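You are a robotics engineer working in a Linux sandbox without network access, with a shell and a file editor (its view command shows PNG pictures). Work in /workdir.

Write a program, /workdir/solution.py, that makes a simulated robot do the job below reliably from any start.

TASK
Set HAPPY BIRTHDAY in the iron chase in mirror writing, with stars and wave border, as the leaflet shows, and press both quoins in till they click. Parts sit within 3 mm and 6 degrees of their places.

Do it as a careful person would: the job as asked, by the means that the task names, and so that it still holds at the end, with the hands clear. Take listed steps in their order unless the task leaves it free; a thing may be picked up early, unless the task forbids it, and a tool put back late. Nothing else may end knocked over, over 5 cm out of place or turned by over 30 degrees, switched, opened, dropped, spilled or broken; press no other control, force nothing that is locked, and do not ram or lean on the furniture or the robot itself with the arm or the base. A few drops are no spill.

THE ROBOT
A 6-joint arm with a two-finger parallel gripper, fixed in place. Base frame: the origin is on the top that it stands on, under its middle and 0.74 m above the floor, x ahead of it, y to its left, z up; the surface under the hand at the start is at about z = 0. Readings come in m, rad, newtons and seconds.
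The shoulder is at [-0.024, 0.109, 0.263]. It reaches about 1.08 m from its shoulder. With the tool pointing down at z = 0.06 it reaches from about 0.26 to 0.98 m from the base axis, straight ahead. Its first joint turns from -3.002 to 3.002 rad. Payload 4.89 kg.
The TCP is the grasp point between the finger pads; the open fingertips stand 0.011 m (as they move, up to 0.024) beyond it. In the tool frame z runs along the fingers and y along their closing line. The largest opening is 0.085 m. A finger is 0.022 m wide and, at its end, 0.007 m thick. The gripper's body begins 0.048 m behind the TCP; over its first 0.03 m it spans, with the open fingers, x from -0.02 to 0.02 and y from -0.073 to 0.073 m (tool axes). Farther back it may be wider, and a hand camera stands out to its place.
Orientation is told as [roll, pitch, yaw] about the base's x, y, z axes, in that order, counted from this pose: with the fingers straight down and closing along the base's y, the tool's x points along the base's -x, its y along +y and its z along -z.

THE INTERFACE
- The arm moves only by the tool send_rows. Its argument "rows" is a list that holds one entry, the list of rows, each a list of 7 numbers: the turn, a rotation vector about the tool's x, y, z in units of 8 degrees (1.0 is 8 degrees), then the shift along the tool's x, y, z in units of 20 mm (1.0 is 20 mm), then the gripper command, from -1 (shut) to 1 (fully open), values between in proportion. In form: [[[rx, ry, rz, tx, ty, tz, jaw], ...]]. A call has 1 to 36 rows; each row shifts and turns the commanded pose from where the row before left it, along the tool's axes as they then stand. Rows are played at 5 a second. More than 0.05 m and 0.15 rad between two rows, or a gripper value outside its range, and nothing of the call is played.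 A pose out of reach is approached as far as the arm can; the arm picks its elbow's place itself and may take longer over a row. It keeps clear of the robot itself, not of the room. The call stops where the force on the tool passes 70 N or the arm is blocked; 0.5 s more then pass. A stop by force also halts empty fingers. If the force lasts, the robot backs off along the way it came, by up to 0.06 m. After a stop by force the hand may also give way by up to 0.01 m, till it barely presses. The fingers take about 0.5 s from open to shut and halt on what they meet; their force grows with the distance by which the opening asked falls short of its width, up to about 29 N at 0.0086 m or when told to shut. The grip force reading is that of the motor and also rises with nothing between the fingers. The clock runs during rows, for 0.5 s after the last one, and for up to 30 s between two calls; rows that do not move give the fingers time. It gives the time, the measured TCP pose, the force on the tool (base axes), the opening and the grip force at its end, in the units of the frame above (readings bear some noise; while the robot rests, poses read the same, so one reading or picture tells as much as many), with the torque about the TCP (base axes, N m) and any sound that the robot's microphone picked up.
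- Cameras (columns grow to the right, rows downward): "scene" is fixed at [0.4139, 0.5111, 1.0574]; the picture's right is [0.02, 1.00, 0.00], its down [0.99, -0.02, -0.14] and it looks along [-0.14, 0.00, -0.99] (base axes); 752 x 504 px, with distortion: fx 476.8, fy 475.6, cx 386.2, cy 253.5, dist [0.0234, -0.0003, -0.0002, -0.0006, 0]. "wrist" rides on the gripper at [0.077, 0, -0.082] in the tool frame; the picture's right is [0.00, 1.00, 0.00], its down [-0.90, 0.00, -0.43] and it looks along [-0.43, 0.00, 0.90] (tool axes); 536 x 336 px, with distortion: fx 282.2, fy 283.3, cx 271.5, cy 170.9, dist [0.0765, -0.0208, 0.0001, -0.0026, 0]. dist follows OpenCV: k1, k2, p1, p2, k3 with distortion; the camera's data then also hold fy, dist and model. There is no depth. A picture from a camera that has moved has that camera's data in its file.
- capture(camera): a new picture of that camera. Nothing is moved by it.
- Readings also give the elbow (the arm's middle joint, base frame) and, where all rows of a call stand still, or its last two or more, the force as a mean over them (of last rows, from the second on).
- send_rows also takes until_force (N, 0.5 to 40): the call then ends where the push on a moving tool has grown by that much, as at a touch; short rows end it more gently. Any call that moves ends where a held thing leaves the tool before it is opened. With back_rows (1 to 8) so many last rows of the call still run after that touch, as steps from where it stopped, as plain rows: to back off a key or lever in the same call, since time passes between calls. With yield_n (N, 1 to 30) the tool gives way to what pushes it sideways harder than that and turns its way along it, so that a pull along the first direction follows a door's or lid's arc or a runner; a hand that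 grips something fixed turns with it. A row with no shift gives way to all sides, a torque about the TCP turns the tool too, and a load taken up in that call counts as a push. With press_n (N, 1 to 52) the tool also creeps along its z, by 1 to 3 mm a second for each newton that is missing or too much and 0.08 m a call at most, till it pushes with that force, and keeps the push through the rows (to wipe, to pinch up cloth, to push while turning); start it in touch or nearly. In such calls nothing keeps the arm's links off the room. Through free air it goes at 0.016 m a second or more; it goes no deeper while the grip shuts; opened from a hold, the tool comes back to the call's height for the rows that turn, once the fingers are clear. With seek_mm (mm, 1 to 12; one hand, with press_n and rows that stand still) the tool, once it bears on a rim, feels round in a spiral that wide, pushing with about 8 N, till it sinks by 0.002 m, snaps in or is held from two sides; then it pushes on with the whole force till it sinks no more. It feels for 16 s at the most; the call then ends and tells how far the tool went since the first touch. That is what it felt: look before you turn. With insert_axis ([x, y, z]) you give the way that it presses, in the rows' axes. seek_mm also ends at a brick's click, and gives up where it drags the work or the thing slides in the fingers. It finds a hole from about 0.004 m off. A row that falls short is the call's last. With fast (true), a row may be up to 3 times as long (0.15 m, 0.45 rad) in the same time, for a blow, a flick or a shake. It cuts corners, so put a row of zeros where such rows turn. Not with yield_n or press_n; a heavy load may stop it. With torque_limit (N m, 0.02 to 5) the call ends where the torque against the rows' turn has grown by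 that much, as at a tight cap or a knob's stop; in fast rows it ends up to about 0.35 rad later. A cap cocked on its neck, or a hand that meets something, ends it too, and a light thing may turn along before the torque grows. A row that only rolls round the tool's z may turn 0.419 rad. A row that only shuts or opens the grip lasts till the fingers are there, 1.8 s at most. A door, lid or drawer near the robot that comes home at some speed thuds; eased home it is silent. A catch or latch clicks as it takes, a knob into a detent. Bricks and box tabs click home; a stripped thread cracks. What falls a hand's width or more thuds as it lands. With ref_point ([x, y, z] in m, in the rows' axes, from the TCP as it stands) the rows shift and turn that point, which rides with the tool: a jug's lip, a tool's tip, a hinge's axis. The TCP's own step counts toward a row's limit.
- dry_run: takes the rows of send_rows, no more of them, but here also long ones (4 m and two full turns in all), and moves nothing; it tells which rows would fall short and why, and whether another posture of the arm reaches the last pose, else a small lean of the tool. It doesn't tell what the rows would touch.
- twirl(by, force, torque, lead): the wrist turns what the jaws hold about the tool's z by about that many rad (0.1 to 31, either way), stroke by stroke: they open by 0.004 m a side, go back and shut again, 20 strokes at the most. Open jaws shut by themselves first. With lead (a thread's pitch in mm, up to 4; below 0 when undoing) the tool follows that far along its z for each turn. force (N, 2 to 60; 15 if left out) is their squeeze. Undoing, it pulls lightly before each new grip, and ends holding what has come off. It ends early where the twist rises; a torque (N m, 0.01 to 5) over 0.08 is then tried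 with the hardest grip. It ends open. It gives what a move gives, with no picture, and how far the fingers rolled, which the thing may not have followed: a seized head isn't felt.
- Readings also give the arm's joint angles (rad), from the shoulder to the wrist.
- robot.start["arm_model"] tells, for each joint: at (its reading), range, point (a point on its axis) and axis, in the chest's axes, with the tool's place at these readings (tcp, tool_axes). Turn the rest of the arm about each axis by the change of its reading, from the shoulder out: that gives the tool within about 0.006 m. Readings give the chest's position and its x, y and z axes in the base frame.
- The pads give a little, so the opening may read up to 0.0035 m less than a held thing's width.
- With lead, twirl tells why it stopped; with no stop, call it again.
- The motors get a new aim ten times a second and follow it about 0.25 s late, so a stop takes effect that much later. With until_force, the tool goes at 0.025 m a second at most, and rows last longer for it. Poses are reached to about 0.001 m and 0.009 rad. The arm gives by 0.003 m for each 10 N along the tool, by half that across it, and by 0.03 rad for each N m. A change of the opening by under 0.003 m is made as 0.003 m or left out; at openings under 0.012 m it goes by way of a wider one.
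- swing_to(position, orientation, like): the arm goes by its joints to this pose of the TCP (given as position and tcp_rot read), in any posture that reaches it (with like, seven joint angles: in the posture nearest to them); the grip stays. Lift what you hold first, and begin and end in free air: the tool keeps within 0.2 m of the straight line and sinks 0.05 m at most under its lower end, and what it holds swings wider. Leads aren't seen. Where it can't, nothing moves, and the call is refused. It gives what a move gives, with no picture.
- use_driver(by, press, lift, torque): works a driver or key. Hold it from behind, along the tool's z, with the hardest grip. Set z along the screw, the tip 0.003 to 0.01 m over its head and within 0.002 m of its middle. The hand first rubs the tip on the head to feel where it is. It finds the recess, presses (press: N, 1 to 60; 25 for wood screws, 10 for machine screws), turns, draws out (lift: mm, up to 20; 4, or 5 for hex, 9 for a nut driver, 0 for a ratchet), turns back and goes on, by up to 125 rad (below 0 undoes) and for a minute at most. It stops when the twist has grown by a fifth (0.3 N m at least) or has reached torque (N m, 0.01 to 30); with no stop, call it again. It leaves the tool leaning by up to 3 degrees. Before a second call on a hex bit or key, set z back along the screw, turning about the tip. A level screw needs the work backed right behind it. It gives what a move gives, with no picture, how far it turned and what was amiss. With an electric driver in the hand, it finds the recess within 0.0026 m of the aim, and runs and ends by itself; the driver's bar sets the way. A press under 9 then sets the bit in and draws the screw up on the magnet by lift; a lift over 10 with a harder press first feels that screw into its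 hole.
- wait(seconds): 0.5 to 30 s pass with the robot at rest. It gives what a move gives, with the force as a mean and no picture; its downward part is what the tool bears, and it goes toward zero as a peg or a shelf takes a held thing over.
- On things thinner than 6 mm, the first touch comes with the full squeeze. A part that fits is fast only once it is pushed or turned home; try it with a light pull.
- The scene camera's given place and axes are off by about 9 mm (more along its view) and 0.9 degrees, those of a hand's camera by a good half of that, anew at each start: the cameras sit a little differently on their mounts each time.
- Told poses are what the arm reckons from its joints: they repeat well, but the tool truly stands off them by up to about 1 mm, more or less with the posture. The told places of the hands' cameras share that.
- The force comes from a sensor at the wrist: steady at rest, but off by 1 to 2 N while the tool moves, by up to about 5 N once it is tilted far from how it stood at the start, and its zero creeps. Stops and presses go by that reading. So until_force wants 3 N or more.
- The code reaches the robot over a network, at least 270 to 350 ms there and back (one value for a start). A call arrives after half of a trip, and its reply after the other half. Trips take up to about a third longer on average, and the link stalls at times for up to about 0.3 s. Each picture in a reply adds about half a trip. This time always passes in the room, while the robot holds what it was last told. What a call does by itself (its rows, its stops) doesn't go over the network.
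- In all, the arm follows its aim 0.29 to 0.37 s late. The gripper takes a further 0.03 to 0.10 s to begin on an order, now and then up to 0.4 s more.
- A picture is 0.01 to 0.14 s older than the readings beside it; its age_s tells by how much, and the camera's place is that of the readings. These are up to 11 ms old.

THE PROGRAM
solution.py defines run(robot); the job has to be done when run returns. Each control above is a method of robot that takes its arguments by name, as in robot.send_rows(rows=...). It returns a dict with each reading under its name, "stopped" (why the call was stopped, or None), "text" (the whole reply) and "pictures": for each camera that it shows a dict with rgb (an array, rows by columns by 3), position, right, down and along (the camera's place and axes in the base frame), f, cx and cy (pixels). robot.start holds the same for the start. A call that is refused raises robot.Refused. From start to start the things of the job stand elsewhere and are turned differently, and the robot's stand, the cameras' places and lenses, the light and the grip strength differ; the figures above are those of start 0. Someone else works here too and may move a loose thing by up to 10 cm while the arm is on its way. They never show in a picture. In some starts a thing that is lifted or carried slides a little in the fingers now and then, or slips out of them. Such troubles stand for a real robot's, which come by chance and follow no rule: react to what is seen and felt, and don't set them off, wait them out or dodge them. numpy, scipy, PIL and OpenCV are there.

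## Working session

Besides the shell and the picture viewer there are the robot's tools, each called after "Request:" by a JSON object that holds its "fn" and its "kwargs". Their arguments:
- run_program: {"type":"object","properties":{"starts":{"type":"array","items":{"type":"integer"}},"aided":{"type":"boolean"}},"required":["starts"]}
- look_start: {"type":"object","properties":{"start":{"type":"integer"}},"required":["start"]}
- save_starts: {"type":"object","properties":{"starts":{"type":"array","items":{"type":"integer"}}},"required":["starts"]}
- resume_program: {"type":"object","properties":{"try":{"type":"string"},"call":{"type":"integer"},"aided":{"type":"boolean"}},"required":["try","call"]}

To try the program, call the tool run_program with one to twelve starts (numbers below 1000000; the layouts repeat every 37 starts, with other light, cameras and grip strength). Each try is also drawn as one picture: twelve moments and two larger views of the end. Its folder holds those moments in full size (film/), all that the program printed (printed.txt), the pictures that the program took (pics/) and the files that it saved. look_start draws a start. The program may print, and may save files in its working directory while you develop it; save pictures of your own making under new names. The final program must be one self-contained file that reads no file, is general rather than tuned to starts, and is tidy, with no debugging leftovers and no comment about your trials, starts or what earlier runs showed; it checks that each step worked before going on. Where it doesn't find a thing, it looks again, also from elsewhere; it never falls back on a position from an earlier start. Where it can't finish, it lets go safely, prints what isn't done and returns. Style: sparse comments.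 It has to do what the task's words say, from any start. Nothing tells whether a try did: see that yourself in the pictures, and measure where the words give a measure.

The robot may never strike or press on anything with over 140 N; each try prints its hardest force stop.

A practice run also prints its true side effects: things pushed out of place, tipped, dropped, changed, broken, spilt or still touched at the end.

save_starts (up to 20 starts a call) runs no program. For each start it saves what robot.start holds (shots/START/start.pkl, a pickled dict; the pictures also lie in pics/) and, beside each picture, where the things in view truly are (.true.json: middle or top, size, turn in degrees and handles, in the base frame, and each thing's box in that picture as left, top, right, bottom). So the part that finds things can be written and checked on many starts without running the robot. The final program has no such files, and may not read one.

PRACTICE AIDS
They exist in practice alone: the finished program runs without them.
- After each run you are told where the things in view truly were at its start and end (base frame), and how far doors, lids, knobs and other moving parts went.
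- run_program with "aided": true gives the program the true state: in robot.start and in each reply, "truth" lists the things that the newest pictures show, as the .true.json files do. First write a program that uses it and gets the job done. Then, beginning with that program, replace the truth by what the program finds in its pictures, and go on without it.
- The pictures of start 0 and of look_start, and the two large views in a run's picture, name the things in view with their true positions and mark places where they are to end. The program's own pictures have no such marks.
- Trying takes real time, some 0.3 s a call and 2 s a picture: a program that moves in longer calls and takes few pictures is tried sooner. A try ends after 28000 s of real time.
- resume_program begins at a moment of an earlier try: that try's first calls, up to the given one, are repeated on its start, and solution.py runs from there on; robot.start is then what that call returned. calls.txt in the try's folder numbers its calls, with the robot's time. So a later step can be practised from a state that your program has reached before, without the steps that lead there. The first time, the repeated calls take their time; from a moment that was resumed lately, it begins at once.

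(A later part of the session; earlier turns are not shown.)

View /workdir/v/m.png

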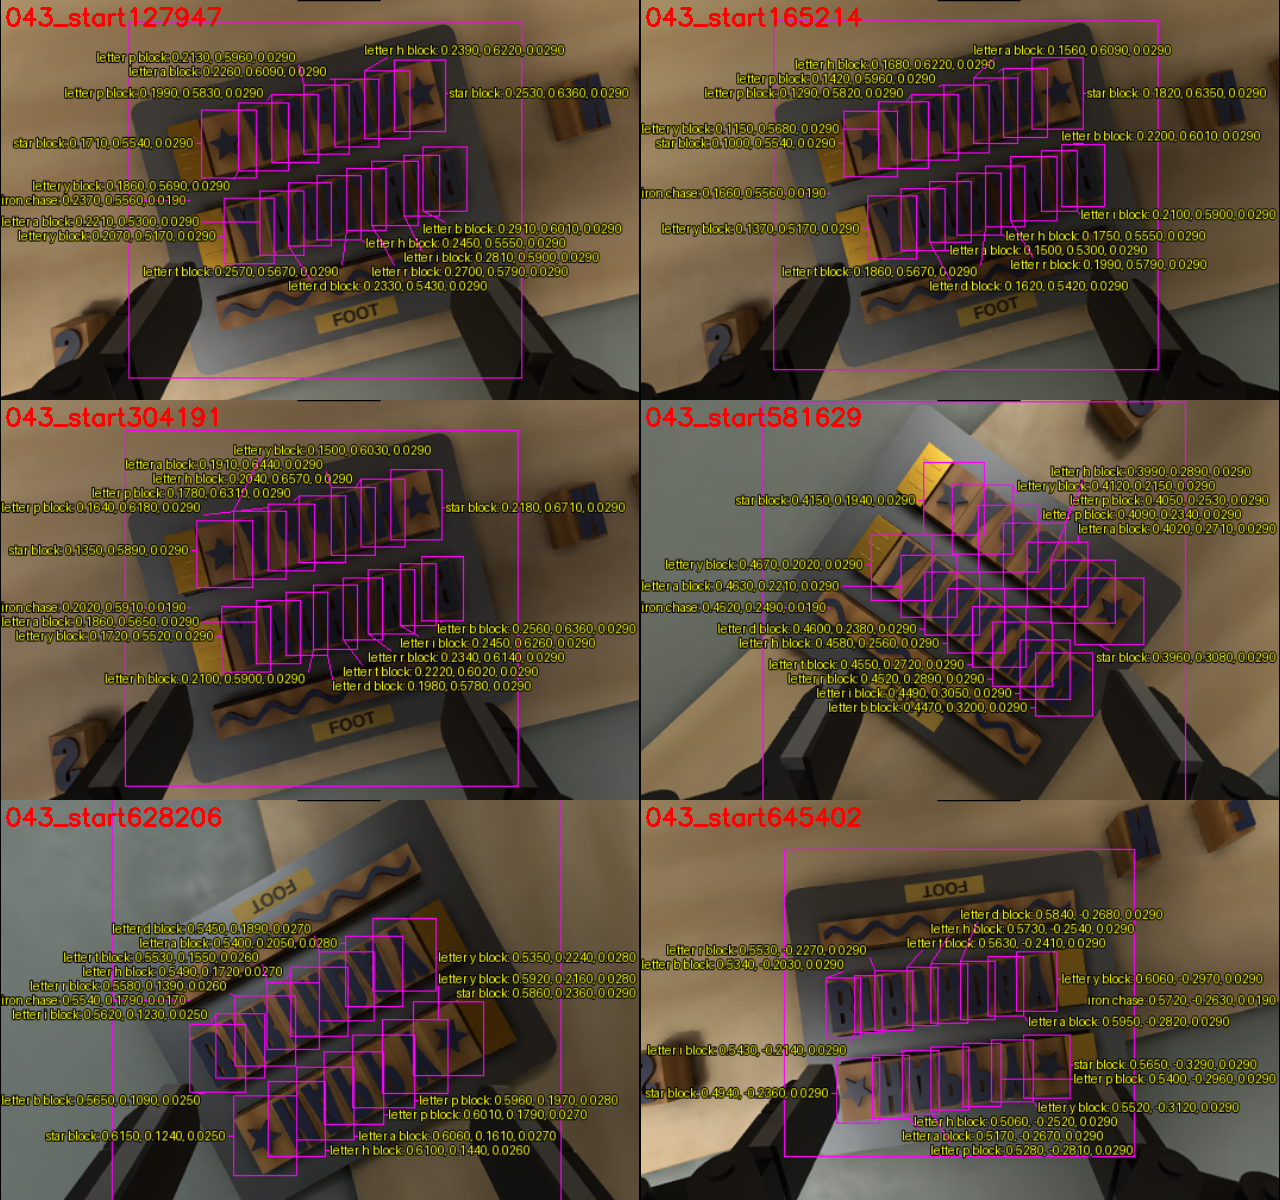

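```bash
cd /workdir; cmp solution.py /tmp/final_043.py && echo same; wc solution.py
```

```text
same
  2113  12872 104424 solution.py
```

Request:
{"fn": "run_program", "kwargs": {"starts": [717406,587584,604473,490854,39352,577141], "aided": false}}

```text
start 717406: the program ran to its end; ended at 1258 s after 471 calls; force stops 0; side effects: none; picture: runs/044_start717406/film.png
truly, at the start (base frame, m): iron chase middle [0.459, -0.163, 0.017], turned 134.0 degrees; star block middle [0.446, 0.148, 0.021], turned 104.0 degrees; letter h block middle [0.532, 0.071, 0.021], turned -62.0 degrees; letter a block middle [0.641, -0.323, 0.021], turned -51.0 degrees; letter p block middle [0.324, -0.201, 0.012], turned 83.0 degrees; letter p block middle [0.445, 0.007, 0.021], turned 137.0 degrees; letter y block middle [0.769, -0.401, 0.021], turned 175.0 degrees; star block middle [0.88, -0.222, 0.018], turned -85.0 degrees; letter b block middle [0.651, -0.096, 0.021], turned 178.0 degrees; letter i block middle [0.277, 0.115, 0.021], turned -83.0 degrees; letter r block middle [0.822, -0.339, 0.021], turned -140.0 degrees; letter t block middle [0.166, -0.088, 0.012], turned -45.0 degrees; letter h block middle [0.674, -0.359, 0.021], turned 165.0 degrees; letter d block middle [0.296, -0.045, 0.021], turned -141.0 degrees; letter a block middle [0.725, -0.443, 0.021], turned -134.0 degrees; letter y block middle [0.4, 0.202, 0.021], turned -132.0 degrees
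truly, at the end (base frame, m): iron chase middle [0.459, -0.163, 0.017], turned 134.0 degrees; star block middle [0.379, -0.146, 0.027], turned 134.0 degrees; letter h block middle [0.393, -0.16, 0.027], turned 134.0 degrees; letter a block middle [0.405, -0.173, 0.027], turned 134.0 degrees; letter p block middle [0.418, -0.186, 0.027], turned 134.0 degrees; letter p block middle [0.431, -0.2, 0.027], turned 134.0 degrees; letter y block middle [0.497, -0.193, 0.028], turned 134.0 degrees; star block middle [0.459, -0.229, 0.027], turned 134.0 degrees; letter b block middle [0.415, -0.108, 0.028], turned 134.0 degrees; letter i block middle [0.425, -0.119, 0.028], turned -46.0 degrees; letter r block middle [0.436, -0.13, 0.028], turned 134.0 degrees; letter t block middle [0.448, -0.143, 0.028], turned 134.0 degrees; letter h block middle [0.46, -0.155, 0.028], turned 134.0 degrees; letter d block middle [0.472, -0.167, 0.028], turned 134.0 degrees; letter a block middle [0.484, -0.18, 0.028], turned 134.0 degrees; letter y block middle [0.445, -0.214, 0.027], turned 134.0 degrees
The forme is set, and both quoins have clicked.

start 587584: the program ran to its end; ended at 1258 s after 482 calls; force stops 0; side effects: none; picture: runs/044_start587584/film.png
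truly, at the start (base frame, m): iron chase middle [0.59, -0.202, 0.019], turned -45.0 degrees; star block middle [0.43, 0.082, 0.021], turned -72.0 degrees; letter h block middle [0.556, -0.029, 0.021], turned -66.0 degrees; letter a block middle [0.718, -0.383, 0.021], turned 14.0 degrees; letter p block middle [0.352, -0.143, 0.01], turned -152.0 degrees; letter p block middle [0.507, -0.091, 0.021], turned -172.0 degrees; letter y block middle [0.929, -0.378, 0.021], turned -52.0 degrees; star block middle [0.865, -0.271, 0.021], turned 18.0 degrees; letter b block middle [0.74, -0.243, 0.021], turned 49.0 degrees; letter i block middle [0.398, -0.183, 0.017], turned 113.0 degrees; letter r block middle [0.821, -0.419, 0.021], turned 98.0 degrees; letter t block middle [0.375, 0.064, 0.021], turned -102.0 degrees; letter h block middle [0.615, -0.402, 0.017], turned 121.0 degrees; letter d block middle [0.373, -0.05, 0.021], turned -28.0 degrees; letter a block middle [0.791, -0.467, 0.021], turned -174.0 degrees; letter y block middle [0.498, 0.126, 0.021], turned 161.0 degrees
truly, at the end (base frame, m): iron chase middle [0.591, -0.202, 0.019], turned -45.0 degrees; star block middle [0.589, -0.136, 0.029], turned -45.0 degrees; letter h block middle [0.657, -0.204, 0.029], turned -45.0 degrees; letter a block middle [0.644, -0.191, 0.029], turned -45.0 degrees; letter p block middle [0.618, -0.164, 0.029], turned -45.0 degrees; letter p block middle [0.631, -0.178, 0.029], turned -45.0 degrees; letter y block middle [0.552, -0.172, 0.029], turned -45.0 degrees; star block middle [0.671, -0.217, 0.029], turned -45.0 degrees; letter b block middle [0.636, -0.256, 0.029], turned -45.0 degrees; letter i block middle [0.625, -0.246, 0.029], turned 135.0 degrees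; letter r block middle [0.614, -0.234, 0.029], turned -45.0 degrees; letter t block middle [0.602, -0.222, 0.029], turned -45.0 degrees; letter h block middle [0.59, -0.21, 0.029], turned -45.0 degrees; letter d block middle [0.578, -0.198, 0.029], turned -45.0 degrees; letter a block middle [0.566, -0.185, 0.029], turned -45.0 degrees; letter y block middle [0.604, -0.15, 0.029], turned -45.0 degrees
Looking again: stopped in row 4: the held thing left the tool; the commanded pose is now the measured one
The forme is set, and both quoins have clicked.

start 604473: the program ran to its end; ended at 1201 s after 463 calls; force stops 0; side effects: none; picture: runs/044_start604473/film.png
truly, at the start (base frame, m): iron chase middle [0.237, 0.562, 0.019], turned -132.0 degrees; star block middle [-0.085, 0.533, 0.021], turned 57.0 degrees; letter h block middle [-0.041, 0.554, 0.021], turned 57.0 degrees; letter a block middle [0.401, 0.599, 0.009], turned 98.0 degrees; letter p block middle [0.285, 0.362, 0.012], turned -137.0 degrees; letter p block middle [0.063, 0.575, 0.021], turned -142.0 degrees; letter y block middle [0.436, 0.853, 0.021], turned 57.0 degrees; star block middle [0.27, 0.865, 0.021], turned 83.0 degrees; letter b block middle [0.183, 0.844, 0.008], turned 165.0 degrees; letter i block middle [-0.028, 0.366, 0.021], turned -128.0 degrees; letter r block middle [0.287, 0.923, 0.021], turned -154.0 degrees; letter t block middle [0.244, 0.339, 0.012], turned 174.0 degrees; letter h block middle [0.354, 0.672, 0.021], turned 45.0 degrees; letter d block middle [0.11, 0.382, 0.021], turned 124.0 degrees; letter a block middle [0.456, 0.798, 0.021], turned 66.0 degrees; letter y block middle [-0.134, 0.444, 0.021], turned 17.0 degrees
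truly, at the end (base frame, m): iron chase middle [0.237, 0.562, 0.019], turned -132.0 degrees; star block middle [0.303, 0.567, 0.029], turned -132.0 degrees; letter h block middle [0.228, 0.562, 0.029], turned -132.0 degrees; letter a block middle [0.252, 0.588, 0.029], turned -132.0 degrees; letter p block middle [0.276, 0.537, 0.029], turned -132.0 degrees; letter p block middle [0.263, 0.523, 0.029], turned -132.0 degrees; letter y block middle [0.264, 0.602, 0.029], turned -132.0 degrees; star block middle [0.225, 0.481, 0.029], turned -132.0 degrees; letter b block middle [0.185, 0.514, 0.029], turned -132.0 degrees; letter i block middle [0.195, 0.525, 0.029], turned -132.0 degrees; letter r block middle [0.205, 0.537, 0.029], turned -132.0 degrees; letter t block middle [0.217, 0.55, 0.029], turned -132.0 degrees; letter h block middle [0.238, 0.496, 0.029], turned -132.0 degrees; letter d block middle [0.24, 0.575, 0.029], turned -132.0 degrees; letter a block middle [0.251, 0.509, 0.029], turned -132.0 degrees; letter y block middle [0.289, 0.552, 0.029], turned -132.0 degrees
The forme is set, and both quoins have clicked.

start 490854: the program ran to its end; ended at 1146 s after 454 calls; force stops 0; side effects: none; picture: runs/044_start490854/film.png
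truly, at the start (base frame, m): iron chase middle [0.549, 0.164, 0.016], turned -95.0 degrees; star block middle [0.321, 0.375, 0.021], turned -165.0 degrees; letter h block middle [0.444, 0.326, 0.021], turned 3.0 degrees; letter a block middle [0.782, 0.225, 0.021], turned -6.0 degrees; letter p block middle [0.244, 0.22, 0.021], turned 132.0 degrees; letter p block middle [0.371, 0.437, 0.021], turned -29.0 degrees; letter y block middle [0.818, 0.361, 0.021], turned 48.0 degrees; star block middle [0.907, 0.402, 0.021], turned 148.0 degrees; letter b block middle [0.608, 0.313, 0.021], turned 157.0 degrees; letter i block middle [0.416, 0.138, 0.012], turned -146.0 degrees; letter r block middle [0.885, 0.346, 0.021], turned 17.0 degrees; letter t block middle [0.324, 0.305, 0.021], turned -45.0 degrees; letter h block middle [0.725, 0.225, 0.021], turned 0.0 degrees; letter d block middle [0.313, 0.156, 0.018], turned 162.0 degrees; letter a block middle [0.839, 0.225, 0.021], turned 3.0 degrees; letter y block middle [0.209, 0.353, 0.021], turned -80.0 degrees
truly, at the end (base frame, m): iron chase middle [0.55, 0.161, 0.016], turned -95.0 degrees; star block middle [0.59, 0.089, 0.021], turned -95.0 degrees; letter h block middle [0.543, 0.155, 0.026], turned -95.0 degrees; letter a block middle [0.593, 0.127, 0.024], turned -95.0 degrees; letter p block middle [0.596, 0.164, 0.027], turned -95.0 degrees; letter p block middle [0.594, 0.145, 0.025], turned -95.0 degrees; letter y block middle [0.597, 0.183, 0.028], turned -95.0 degrees; star block middle [0.6, 0.204, 0.03], turned -95.0 degrees; letter b block middle [0.538, 0.091, 0.021], turned -95.0 degrees; letter i block middle [0.539, 0.106, 0.022], turned -95.0 degrees; letter r block middle [0.54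, 0.122, 0.023], turned -95.0 degrees; letter t block middle [0.542, 0.139, 0.025], turned -95.0 degrees; letter h block middle [0.591, 0.109, 0.023], turned -95.0 degrees; letter d block middle [0.544, 0.173, 0.027], turned -95.0 degrees; letter a block middle [0.546, 0.19, 0.029], turned -95.0 degrees; letter y block middle [0.548, 0.209, 0.03], turned -95.0 degrees
The forme is set, and both quoins have clicked.

start 39352: the program ran to its end; ended at 1825 s after 662 calls; force stops 0; side effects: none; picture: runs/044_start39352/film.png
truly, at the start (base frame, m): iron chase middle [0.205, -0.542, 0.017], turned 88.0 degrees; star block middle [0.367, -0.281, 0.021], turned -172.0 degrees; letter h block middle [0.355, -0.67, 0.021], turned -88.0 degrees; letter a block middle [0.204, -0.769, 0.021], turned 25.0 degrees; letter p block middle [0.155, -0.286, 0.017], turned 44.0 degrees; letter p block middle [0.431, -0.41, 0.021], turned 0.0 degrees; letter y block middle [0.446, -0.885, 0.021], turned 134.0 degrees; star block middle [0.285, -0.927, 0.021], turned 32.0 degrees; letter b block middle [0.366, -0.762, 0.021], turned 25.0 degrees; letter i block middle [0.183, -0.404, 0.021], turned 16.0 degrees; letter r block middle [0.431, -0.802, 0.021], turned -50.0 degrees; letter t block middle [0.233, -0.283, 0.021], turned -158.0 degrees; letter h block middle [0.242, -0.847, 0.021], turned -106.0 degrees; letter d block middle [0.234, -0.232, 0.021], turned 15.0 degrees; letter a block middle [0.145, -0.704, 0.009], turned 164.0 degrees; letter y block middle [0.412, -0.242, 0.021], turned 20.0 degrees
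truly, at the end (base frame, m): iron chase middle [0.204, -0.542, 0.017], turned 88.0 degrees; star block middle [0.16, -0.473, 0.027], turned 88.0 degrees; letter h block middle [0.16, -0.493, 0.027], turned 88.0 degrees; letter a block middle [0.159, -0.511, 0.027], turned 88.0 degrees; letter p block middle [0.158, -0.548, 0.027], turned 88.0 degrees; letter p block middle [0.159, -0.529, 0.027], turned 88.0 degrees; letter y block middle [0.209, -0.591, 0.028], turned 89.0 degrees; star block middle [0.157, -0.588, 0.026], turned 88.0 degrees; letter b block middle [0.212, -0.472, 0.028], turned 88.0 degrees; letter i block middle [0.212, -0.486, 0.028], turned 88.0 degrees; letter r block middle [0.211, -0.502, 0.028], turned 88.0 degrees; letter t block middle [0.211, -0.52, 0.028], turned 89.0 degrees; letter h block middle [0.21, -0.537, 0.028], turned 88.0 degrees; letter d block middle [0.21, -0.554, 0.028], turned 88.0 degrees; letter a block middle [0.21, -0.572, 0.028], turned 88.0 degrees; letter y block middle [0.157, -0.568, 0.027], turned 88.0 degrees
Looking again: stopped in row 8: the held thing left the tool; the commanded pose is now the measured one
Looking again: '?' is not where it was
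Looking again: stopped in row 3: the held thing left the tool; the commanded pose is now the measured one
Looking again: 'wave' does not go into its channel
The forme is set, and both quoins have clicked.

start 577141: the program ran to its end; ended at 2556 s after 771 calls; force stops 0; side effects: none; picture: runs/044_start577141/film.png
truly, at the start (base frame, m): iron chase middle [0.528, -0.305, 0.019], turned -125.0 degrees; star block middle [0.42, -0.058, 0.021], turned -39.0 degrees; letter h block middle [0.511, -0.108, 0.021], turned 54.0 degrees; letter a block middle [0.696, -0.517, 0.021], turned 40.0 degrees; letter p block middle [0.276, -0.362, 0.012], turned -38.0 degrees; letter p block middle [0.449, -0.12, 0.021], turned 97.0 degrees; letter y block middle [0.853, -0.311, 0.01], turned 4.0 degrees; star block middle [0.837, -0.515, 0.011], turned 114.0 degrees; letter b block middle [0.732, -0.365, 0.021], turned 71.0 degrees; letter i block middle [0.205, -0.094, 0.021], turned -68.0 degrees; letter r block middle [0.764, -0.458, 0.021], turned 13.0 degrees; letter t block middle [0.328, -0.25, 0.017], turned -39.0 degrees; letter h block middle [0.602, -0.424, 0.021], turned -45.0 degrees; letter d block middle [0.345, -0.047, 0.021], turned -73.0 degrees; letter a block middle [0.759, -0.572, 0.017], turned -90.0 degrees; wave border middle [0.593, -0.112, 0.021], turned -55.0 degrees
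truly, at the end (base frame, m): iron chase middle [0.527, -0.305, 0.019], turned -125.0 degrees; star block middle [0.525, -0.386, 0.029], turned -125.0 degrees; letter h block middle [0.518, -0.306, 0.029], turned -125.0 degrees; letter a block middle [0.546, -0.356, 0.029], turned -125.0 degrees; letter p block middle [0.557, -0.341, 0.029], turned -125.0 degrees; letter p block middle [0.568, -0.325, 0.029], turned -125.0 degrees; letter y block middle [0.549, -0.262, 0.029], turned -125.0 degrees; star block middle [0.592, -0.292, 0.029], turned -125.0 degrees; letter b block middle [0.481, -0.358, 0.029], turned -125.0 degrees; letter i block middle [0.489, -0.346, 0.029], turned -125.0 degrees; letter r block middle [0.498, -0.333, 0.029], turned -125.0 degrees; letter t block middle [0.508, -0.319, 0.029], turned -125.0 degrees; letter h block middle [0.536, -0.37, 0.029], turned -125.0 degrees; letter d block middle [0.528, -0.291, 0.029], turned -125.0 degrees; letter a block middle [0.539, -0.277, 0.029], turned -125.0 degrees; letter y block middle [0.58, -0.309, 0.029], turned -125.0 degrees
Trying another viewpoint: no free path
Trying another viewpoint: no free path
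Trying another viewpoint: no free path
Looking again: stopped in row 4: the held thing left the tool; the commanded pose is now the measured one
Looking again: stopped in row 4: the held thing left the tool; the commanded pose is now the measured one
Looking again: stopped in row 10: the held thing left the tool; the commanded pose is now the measured one
Looking again: 'wave' cannot be taken where it lies
Looking again: 'wave' cannot be taken where it lies
Looking again: 'wave' cannot be taken where it lies
Looking again: 'wave' cannot be taken where it lies
Looking again: 'wave' cannot be taken where it lies
The forme is set, and both quoins have clicked.
```

```bash
cd /workdir; cat fin.py; python3 fin.py 044; ls runs/044_start577141 runs/044_start577141/film
```

```text
import sys,glob,cv2,numpy as np
ims=[]
for d in sorted(sum([glob.glob(f'runs/{r}_start*') for r in sys.argv[1:]],[])):
    im=cv2.imread(d+'/film.png')[600:,640:].copy();cv2.putText(im,d[5:],(5,25),0,.8,(0,0,255),2);ims.append(im)
while len(ims)%2:ims.append(ims[0]*0)
cv2.imwrite('v/m.png',np.vstack([np.hstack(ims[i:i+2]) for i in range(0,len(ims),2)]))
runs/044_start577141:
calls.txt
film
film.png
pics
printed.txt
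solution.py

runs/044_start577141/film:
00_0s.png
01_62s.png
02_103s.png
03_214s.png
04_370s.png
05_593s.png
06_843s.png
07_1171s.png
08_1446s.png
09_1816s.png
10_2124s.png
11_2556s.png
```

View /workdir/v/m.png

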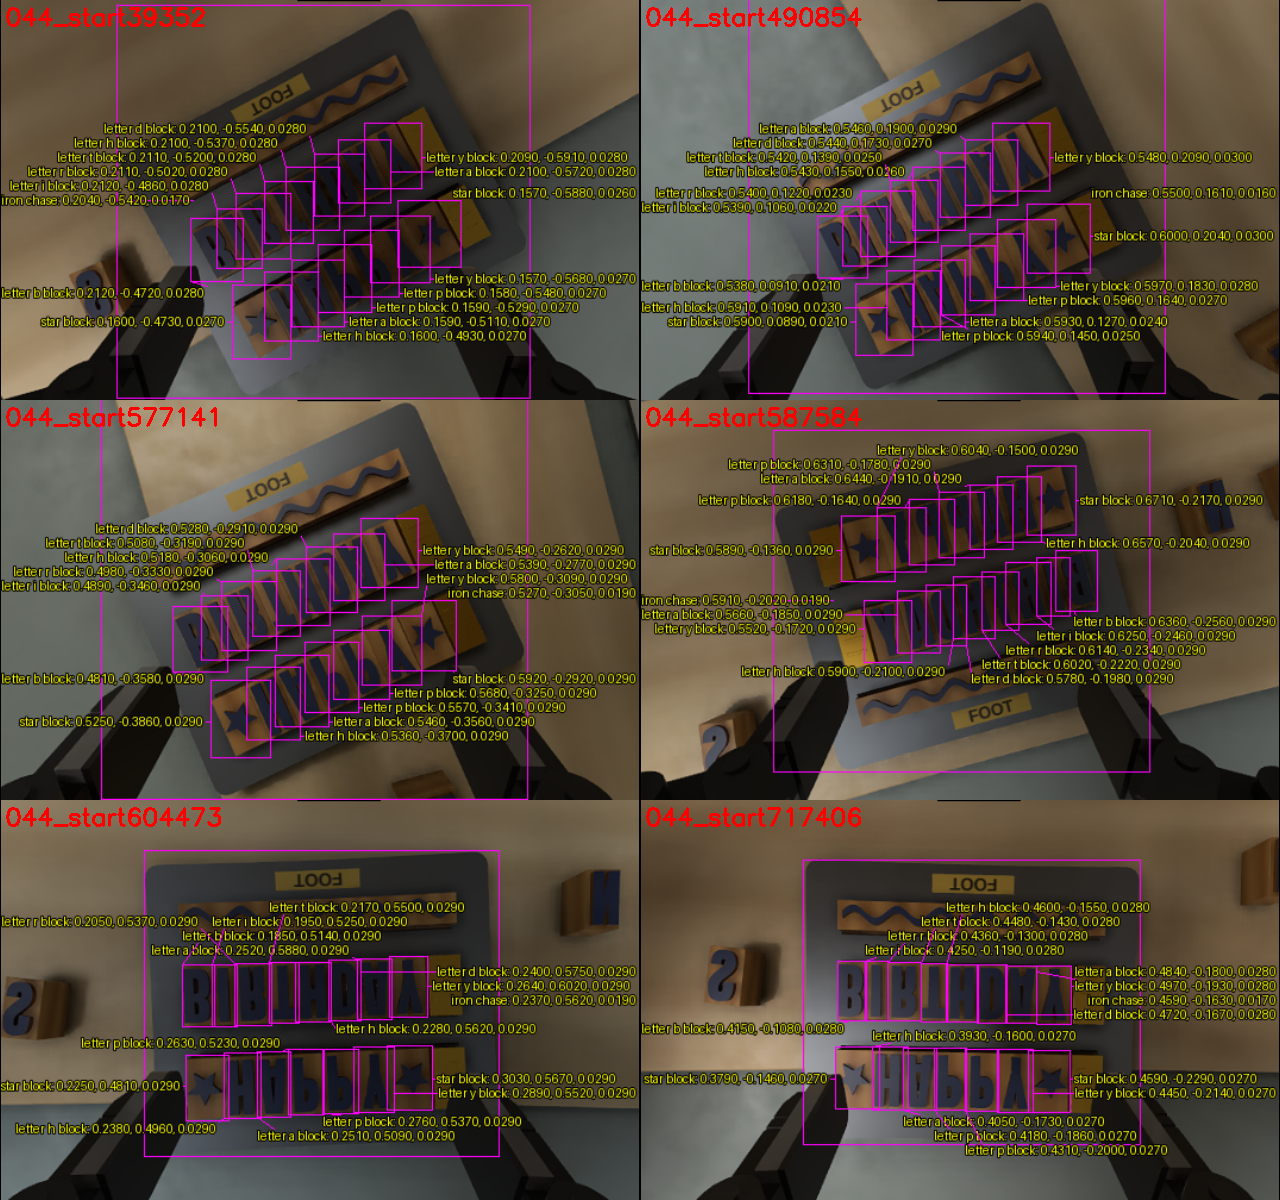

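```bash
cd /workdir; for s in 577141 39352 490854; do ls runs/044_start$s/pics/*wrist.png | tail -3; done; grep -c -i click runs/044_start*/calls.txt; tail -5 runs/044_start490854/calls.txt | cut -c1-250
```

```text
runs/044_start577141/pics/816_wrist.png
runs/044_start577141/pics/818_wrist.png
runs/044_start577141/pics/834_wrist.png
runs/044_start39352/pics/700_wrist.png
runs/044_start39352/pics/702_wrist.png
runs/044_start39352/pics/721_wrist.png
runs/044_start490854/pics/482_wrist.png
runs/044_start490854/pics/485_wrist.png
runs/044_start490854/pics/503_wrist.png
runs/044_start39352/calls.txt:0
runs/044_start490854/calls.txt:0
runs/044_start577141/calls.txt:0
runs/044_start587584/calls.txt:0
runs/044_start604473/calls.txt:0
runs/044_start717406/calls.txt:0
450 1138.1 s send_rows
451 1139.9 s send_rows
452 1141.8 s send_rows
453 1144.9 s send_rows
454 1145.3 s capture
```

```bash
cd /workdir; python3 - <<'E'
import cv2,glob,numpy as np
rows=[]
for s in (577141,39352,490854):
    f=sorted(glob.glob(f'runs/044_start{s}/pics/*wrist.png'),key=lambda p:int(p.split('/')[-1].split('_')[0]))[-2:]
    ims=[cv2.resize(cv2.imread(p),(804,504),interpolation=cv2.INTER_CUBIC) for p in f]
    for im,p in zip(ims,f): cv2.putText(im,f'{s} '+p.split('/')[-1],(5,22),0,.7,(0,0,255),2)
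    rows.append(np.hstack(ims))
cv2.imwrite('v/m2.png',np.vstack(rows))
E
```

```text
(no output)
```

View /workdir/v/m2.png

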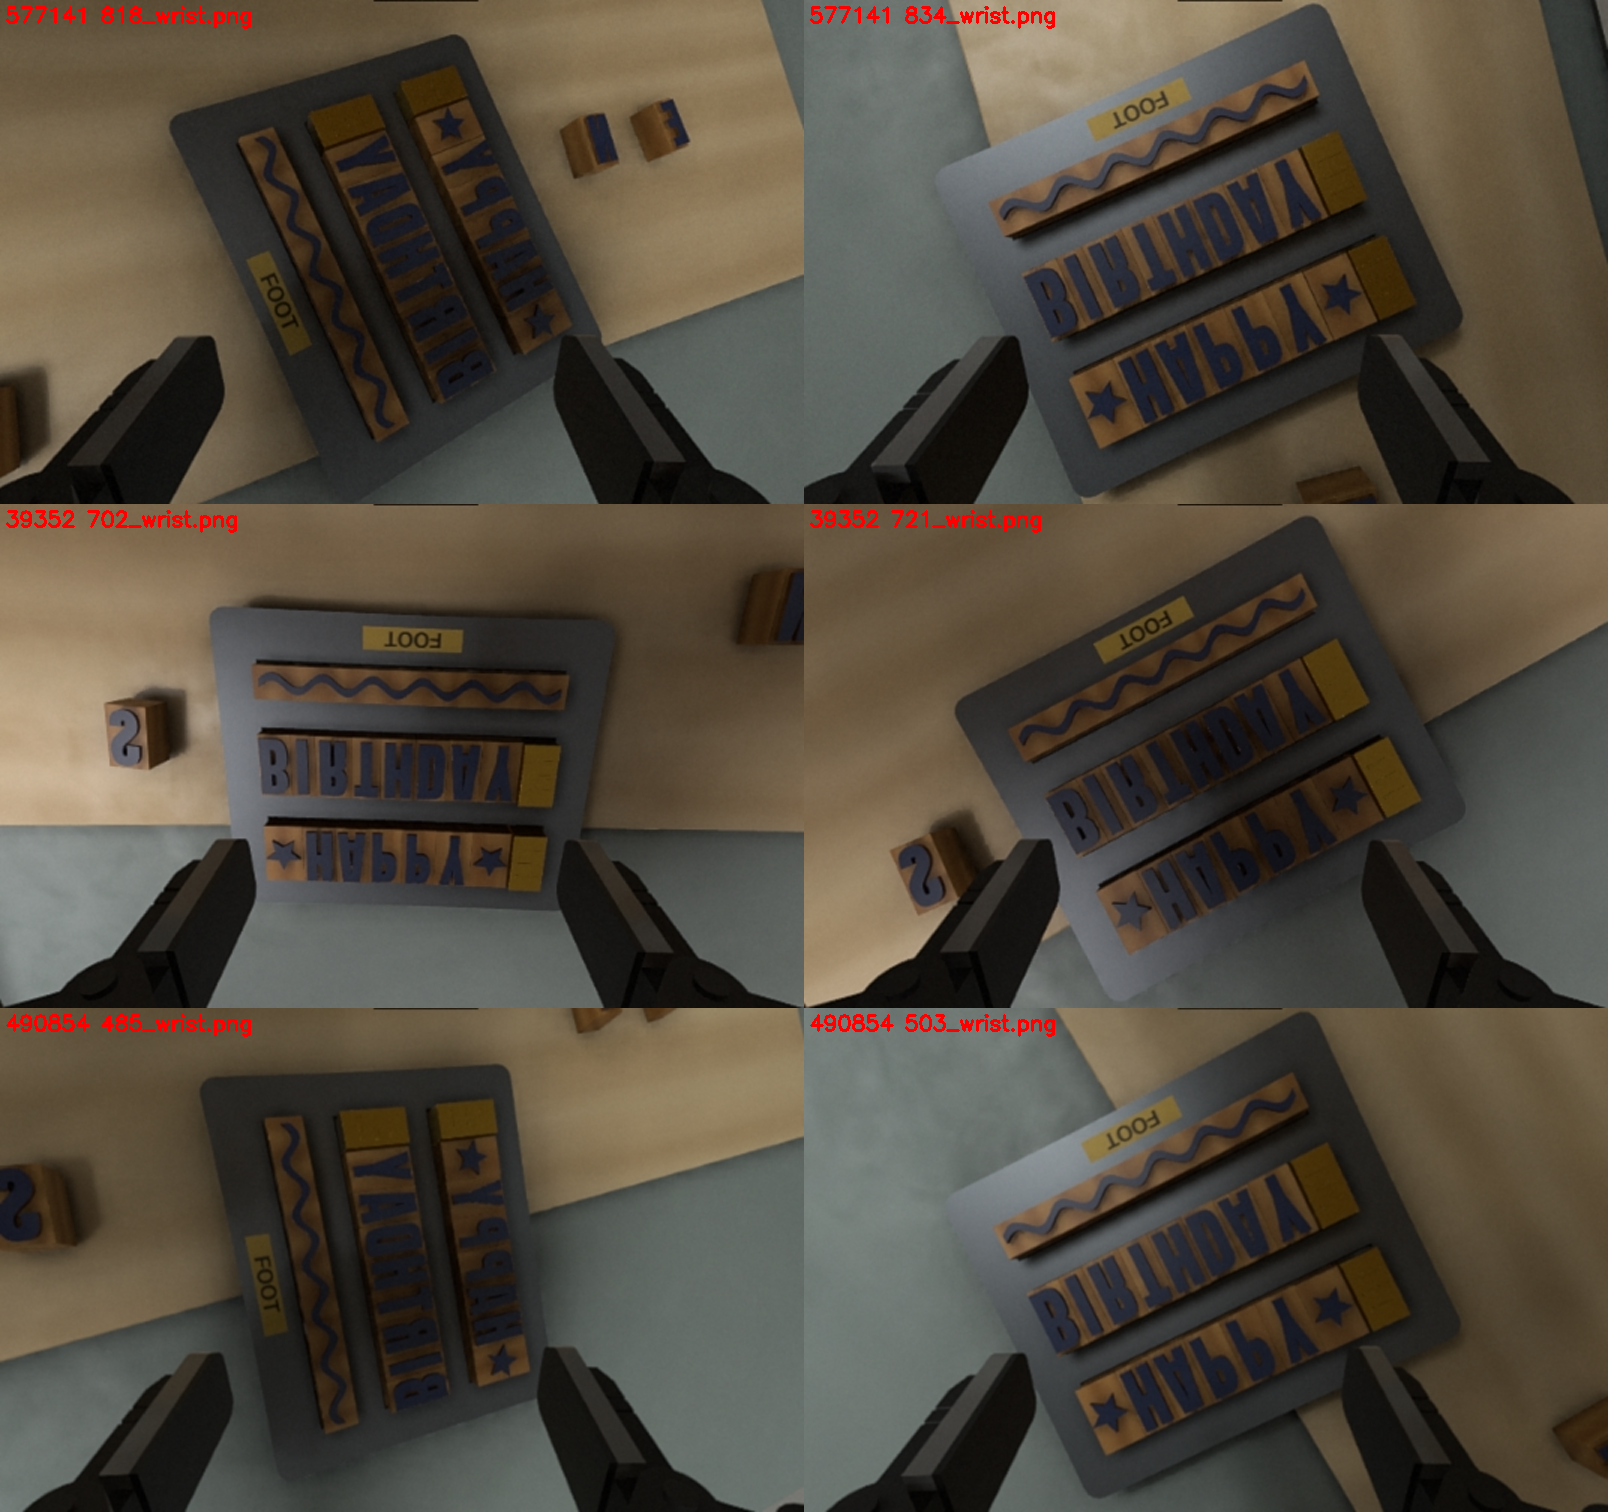

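```bash
cd /workdir; cmp solution.py /tmp/final_043.py && cmp solution.py runs/044_start577141/solution.py && echo unchanged; grep -n -E "open\(|pickle|truth|imwrite|imread" solution.py; for d in runs/043_start* runs/044_start*; do echo "$d slips=$(grep -c 'left the tool' $d/printed.txt) done=$(grep -c 'both quoins have clicked' $d/printed.txt)"; done; cat runs/043_start*/printed.txt runs/044_start*/printed.txt | sed 's/in row [0-9]*//' | sort | uniq -c | sort -rn
```

```text
unchanged
runs/043_start127947 slips=2 done=1
runs/043_start165214 slips=0 done=1
runs/043_start304191 slips=0 done=1
runs/043_start581629 slips=0 done=1
runs/043_start628206 slips=0 done=1
runs/043_start645402 slips=0 done=1
runs/044_start39352 slips=2 done=1
runs/044_start490854 slips=0 done=1
runs/044_start577141 slips=3 done=1
runs/044_start587584 slips=1 done=1
runs/044_start604473 slips=0 done=1
runs/044_start717406 slips=0 done=1
     12 The forme is set, and both quoins have clicked.
      8 Looking again: stopped : the held thing left the tool; the commanded pose is now the measured one
      5 Looking again: 'wave' cannot be taken where it lies
      3 Trying another viewpoint: no free path
      1 Trying another viewpoint: out of reach
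      1 Looking again: 'wave' does not go into its channel
      1 Looking again: 'quoin' is not found
      1 Looking again: 'P' is not between the fingers as planned
      1 Looking again: '?' is not where it was
```

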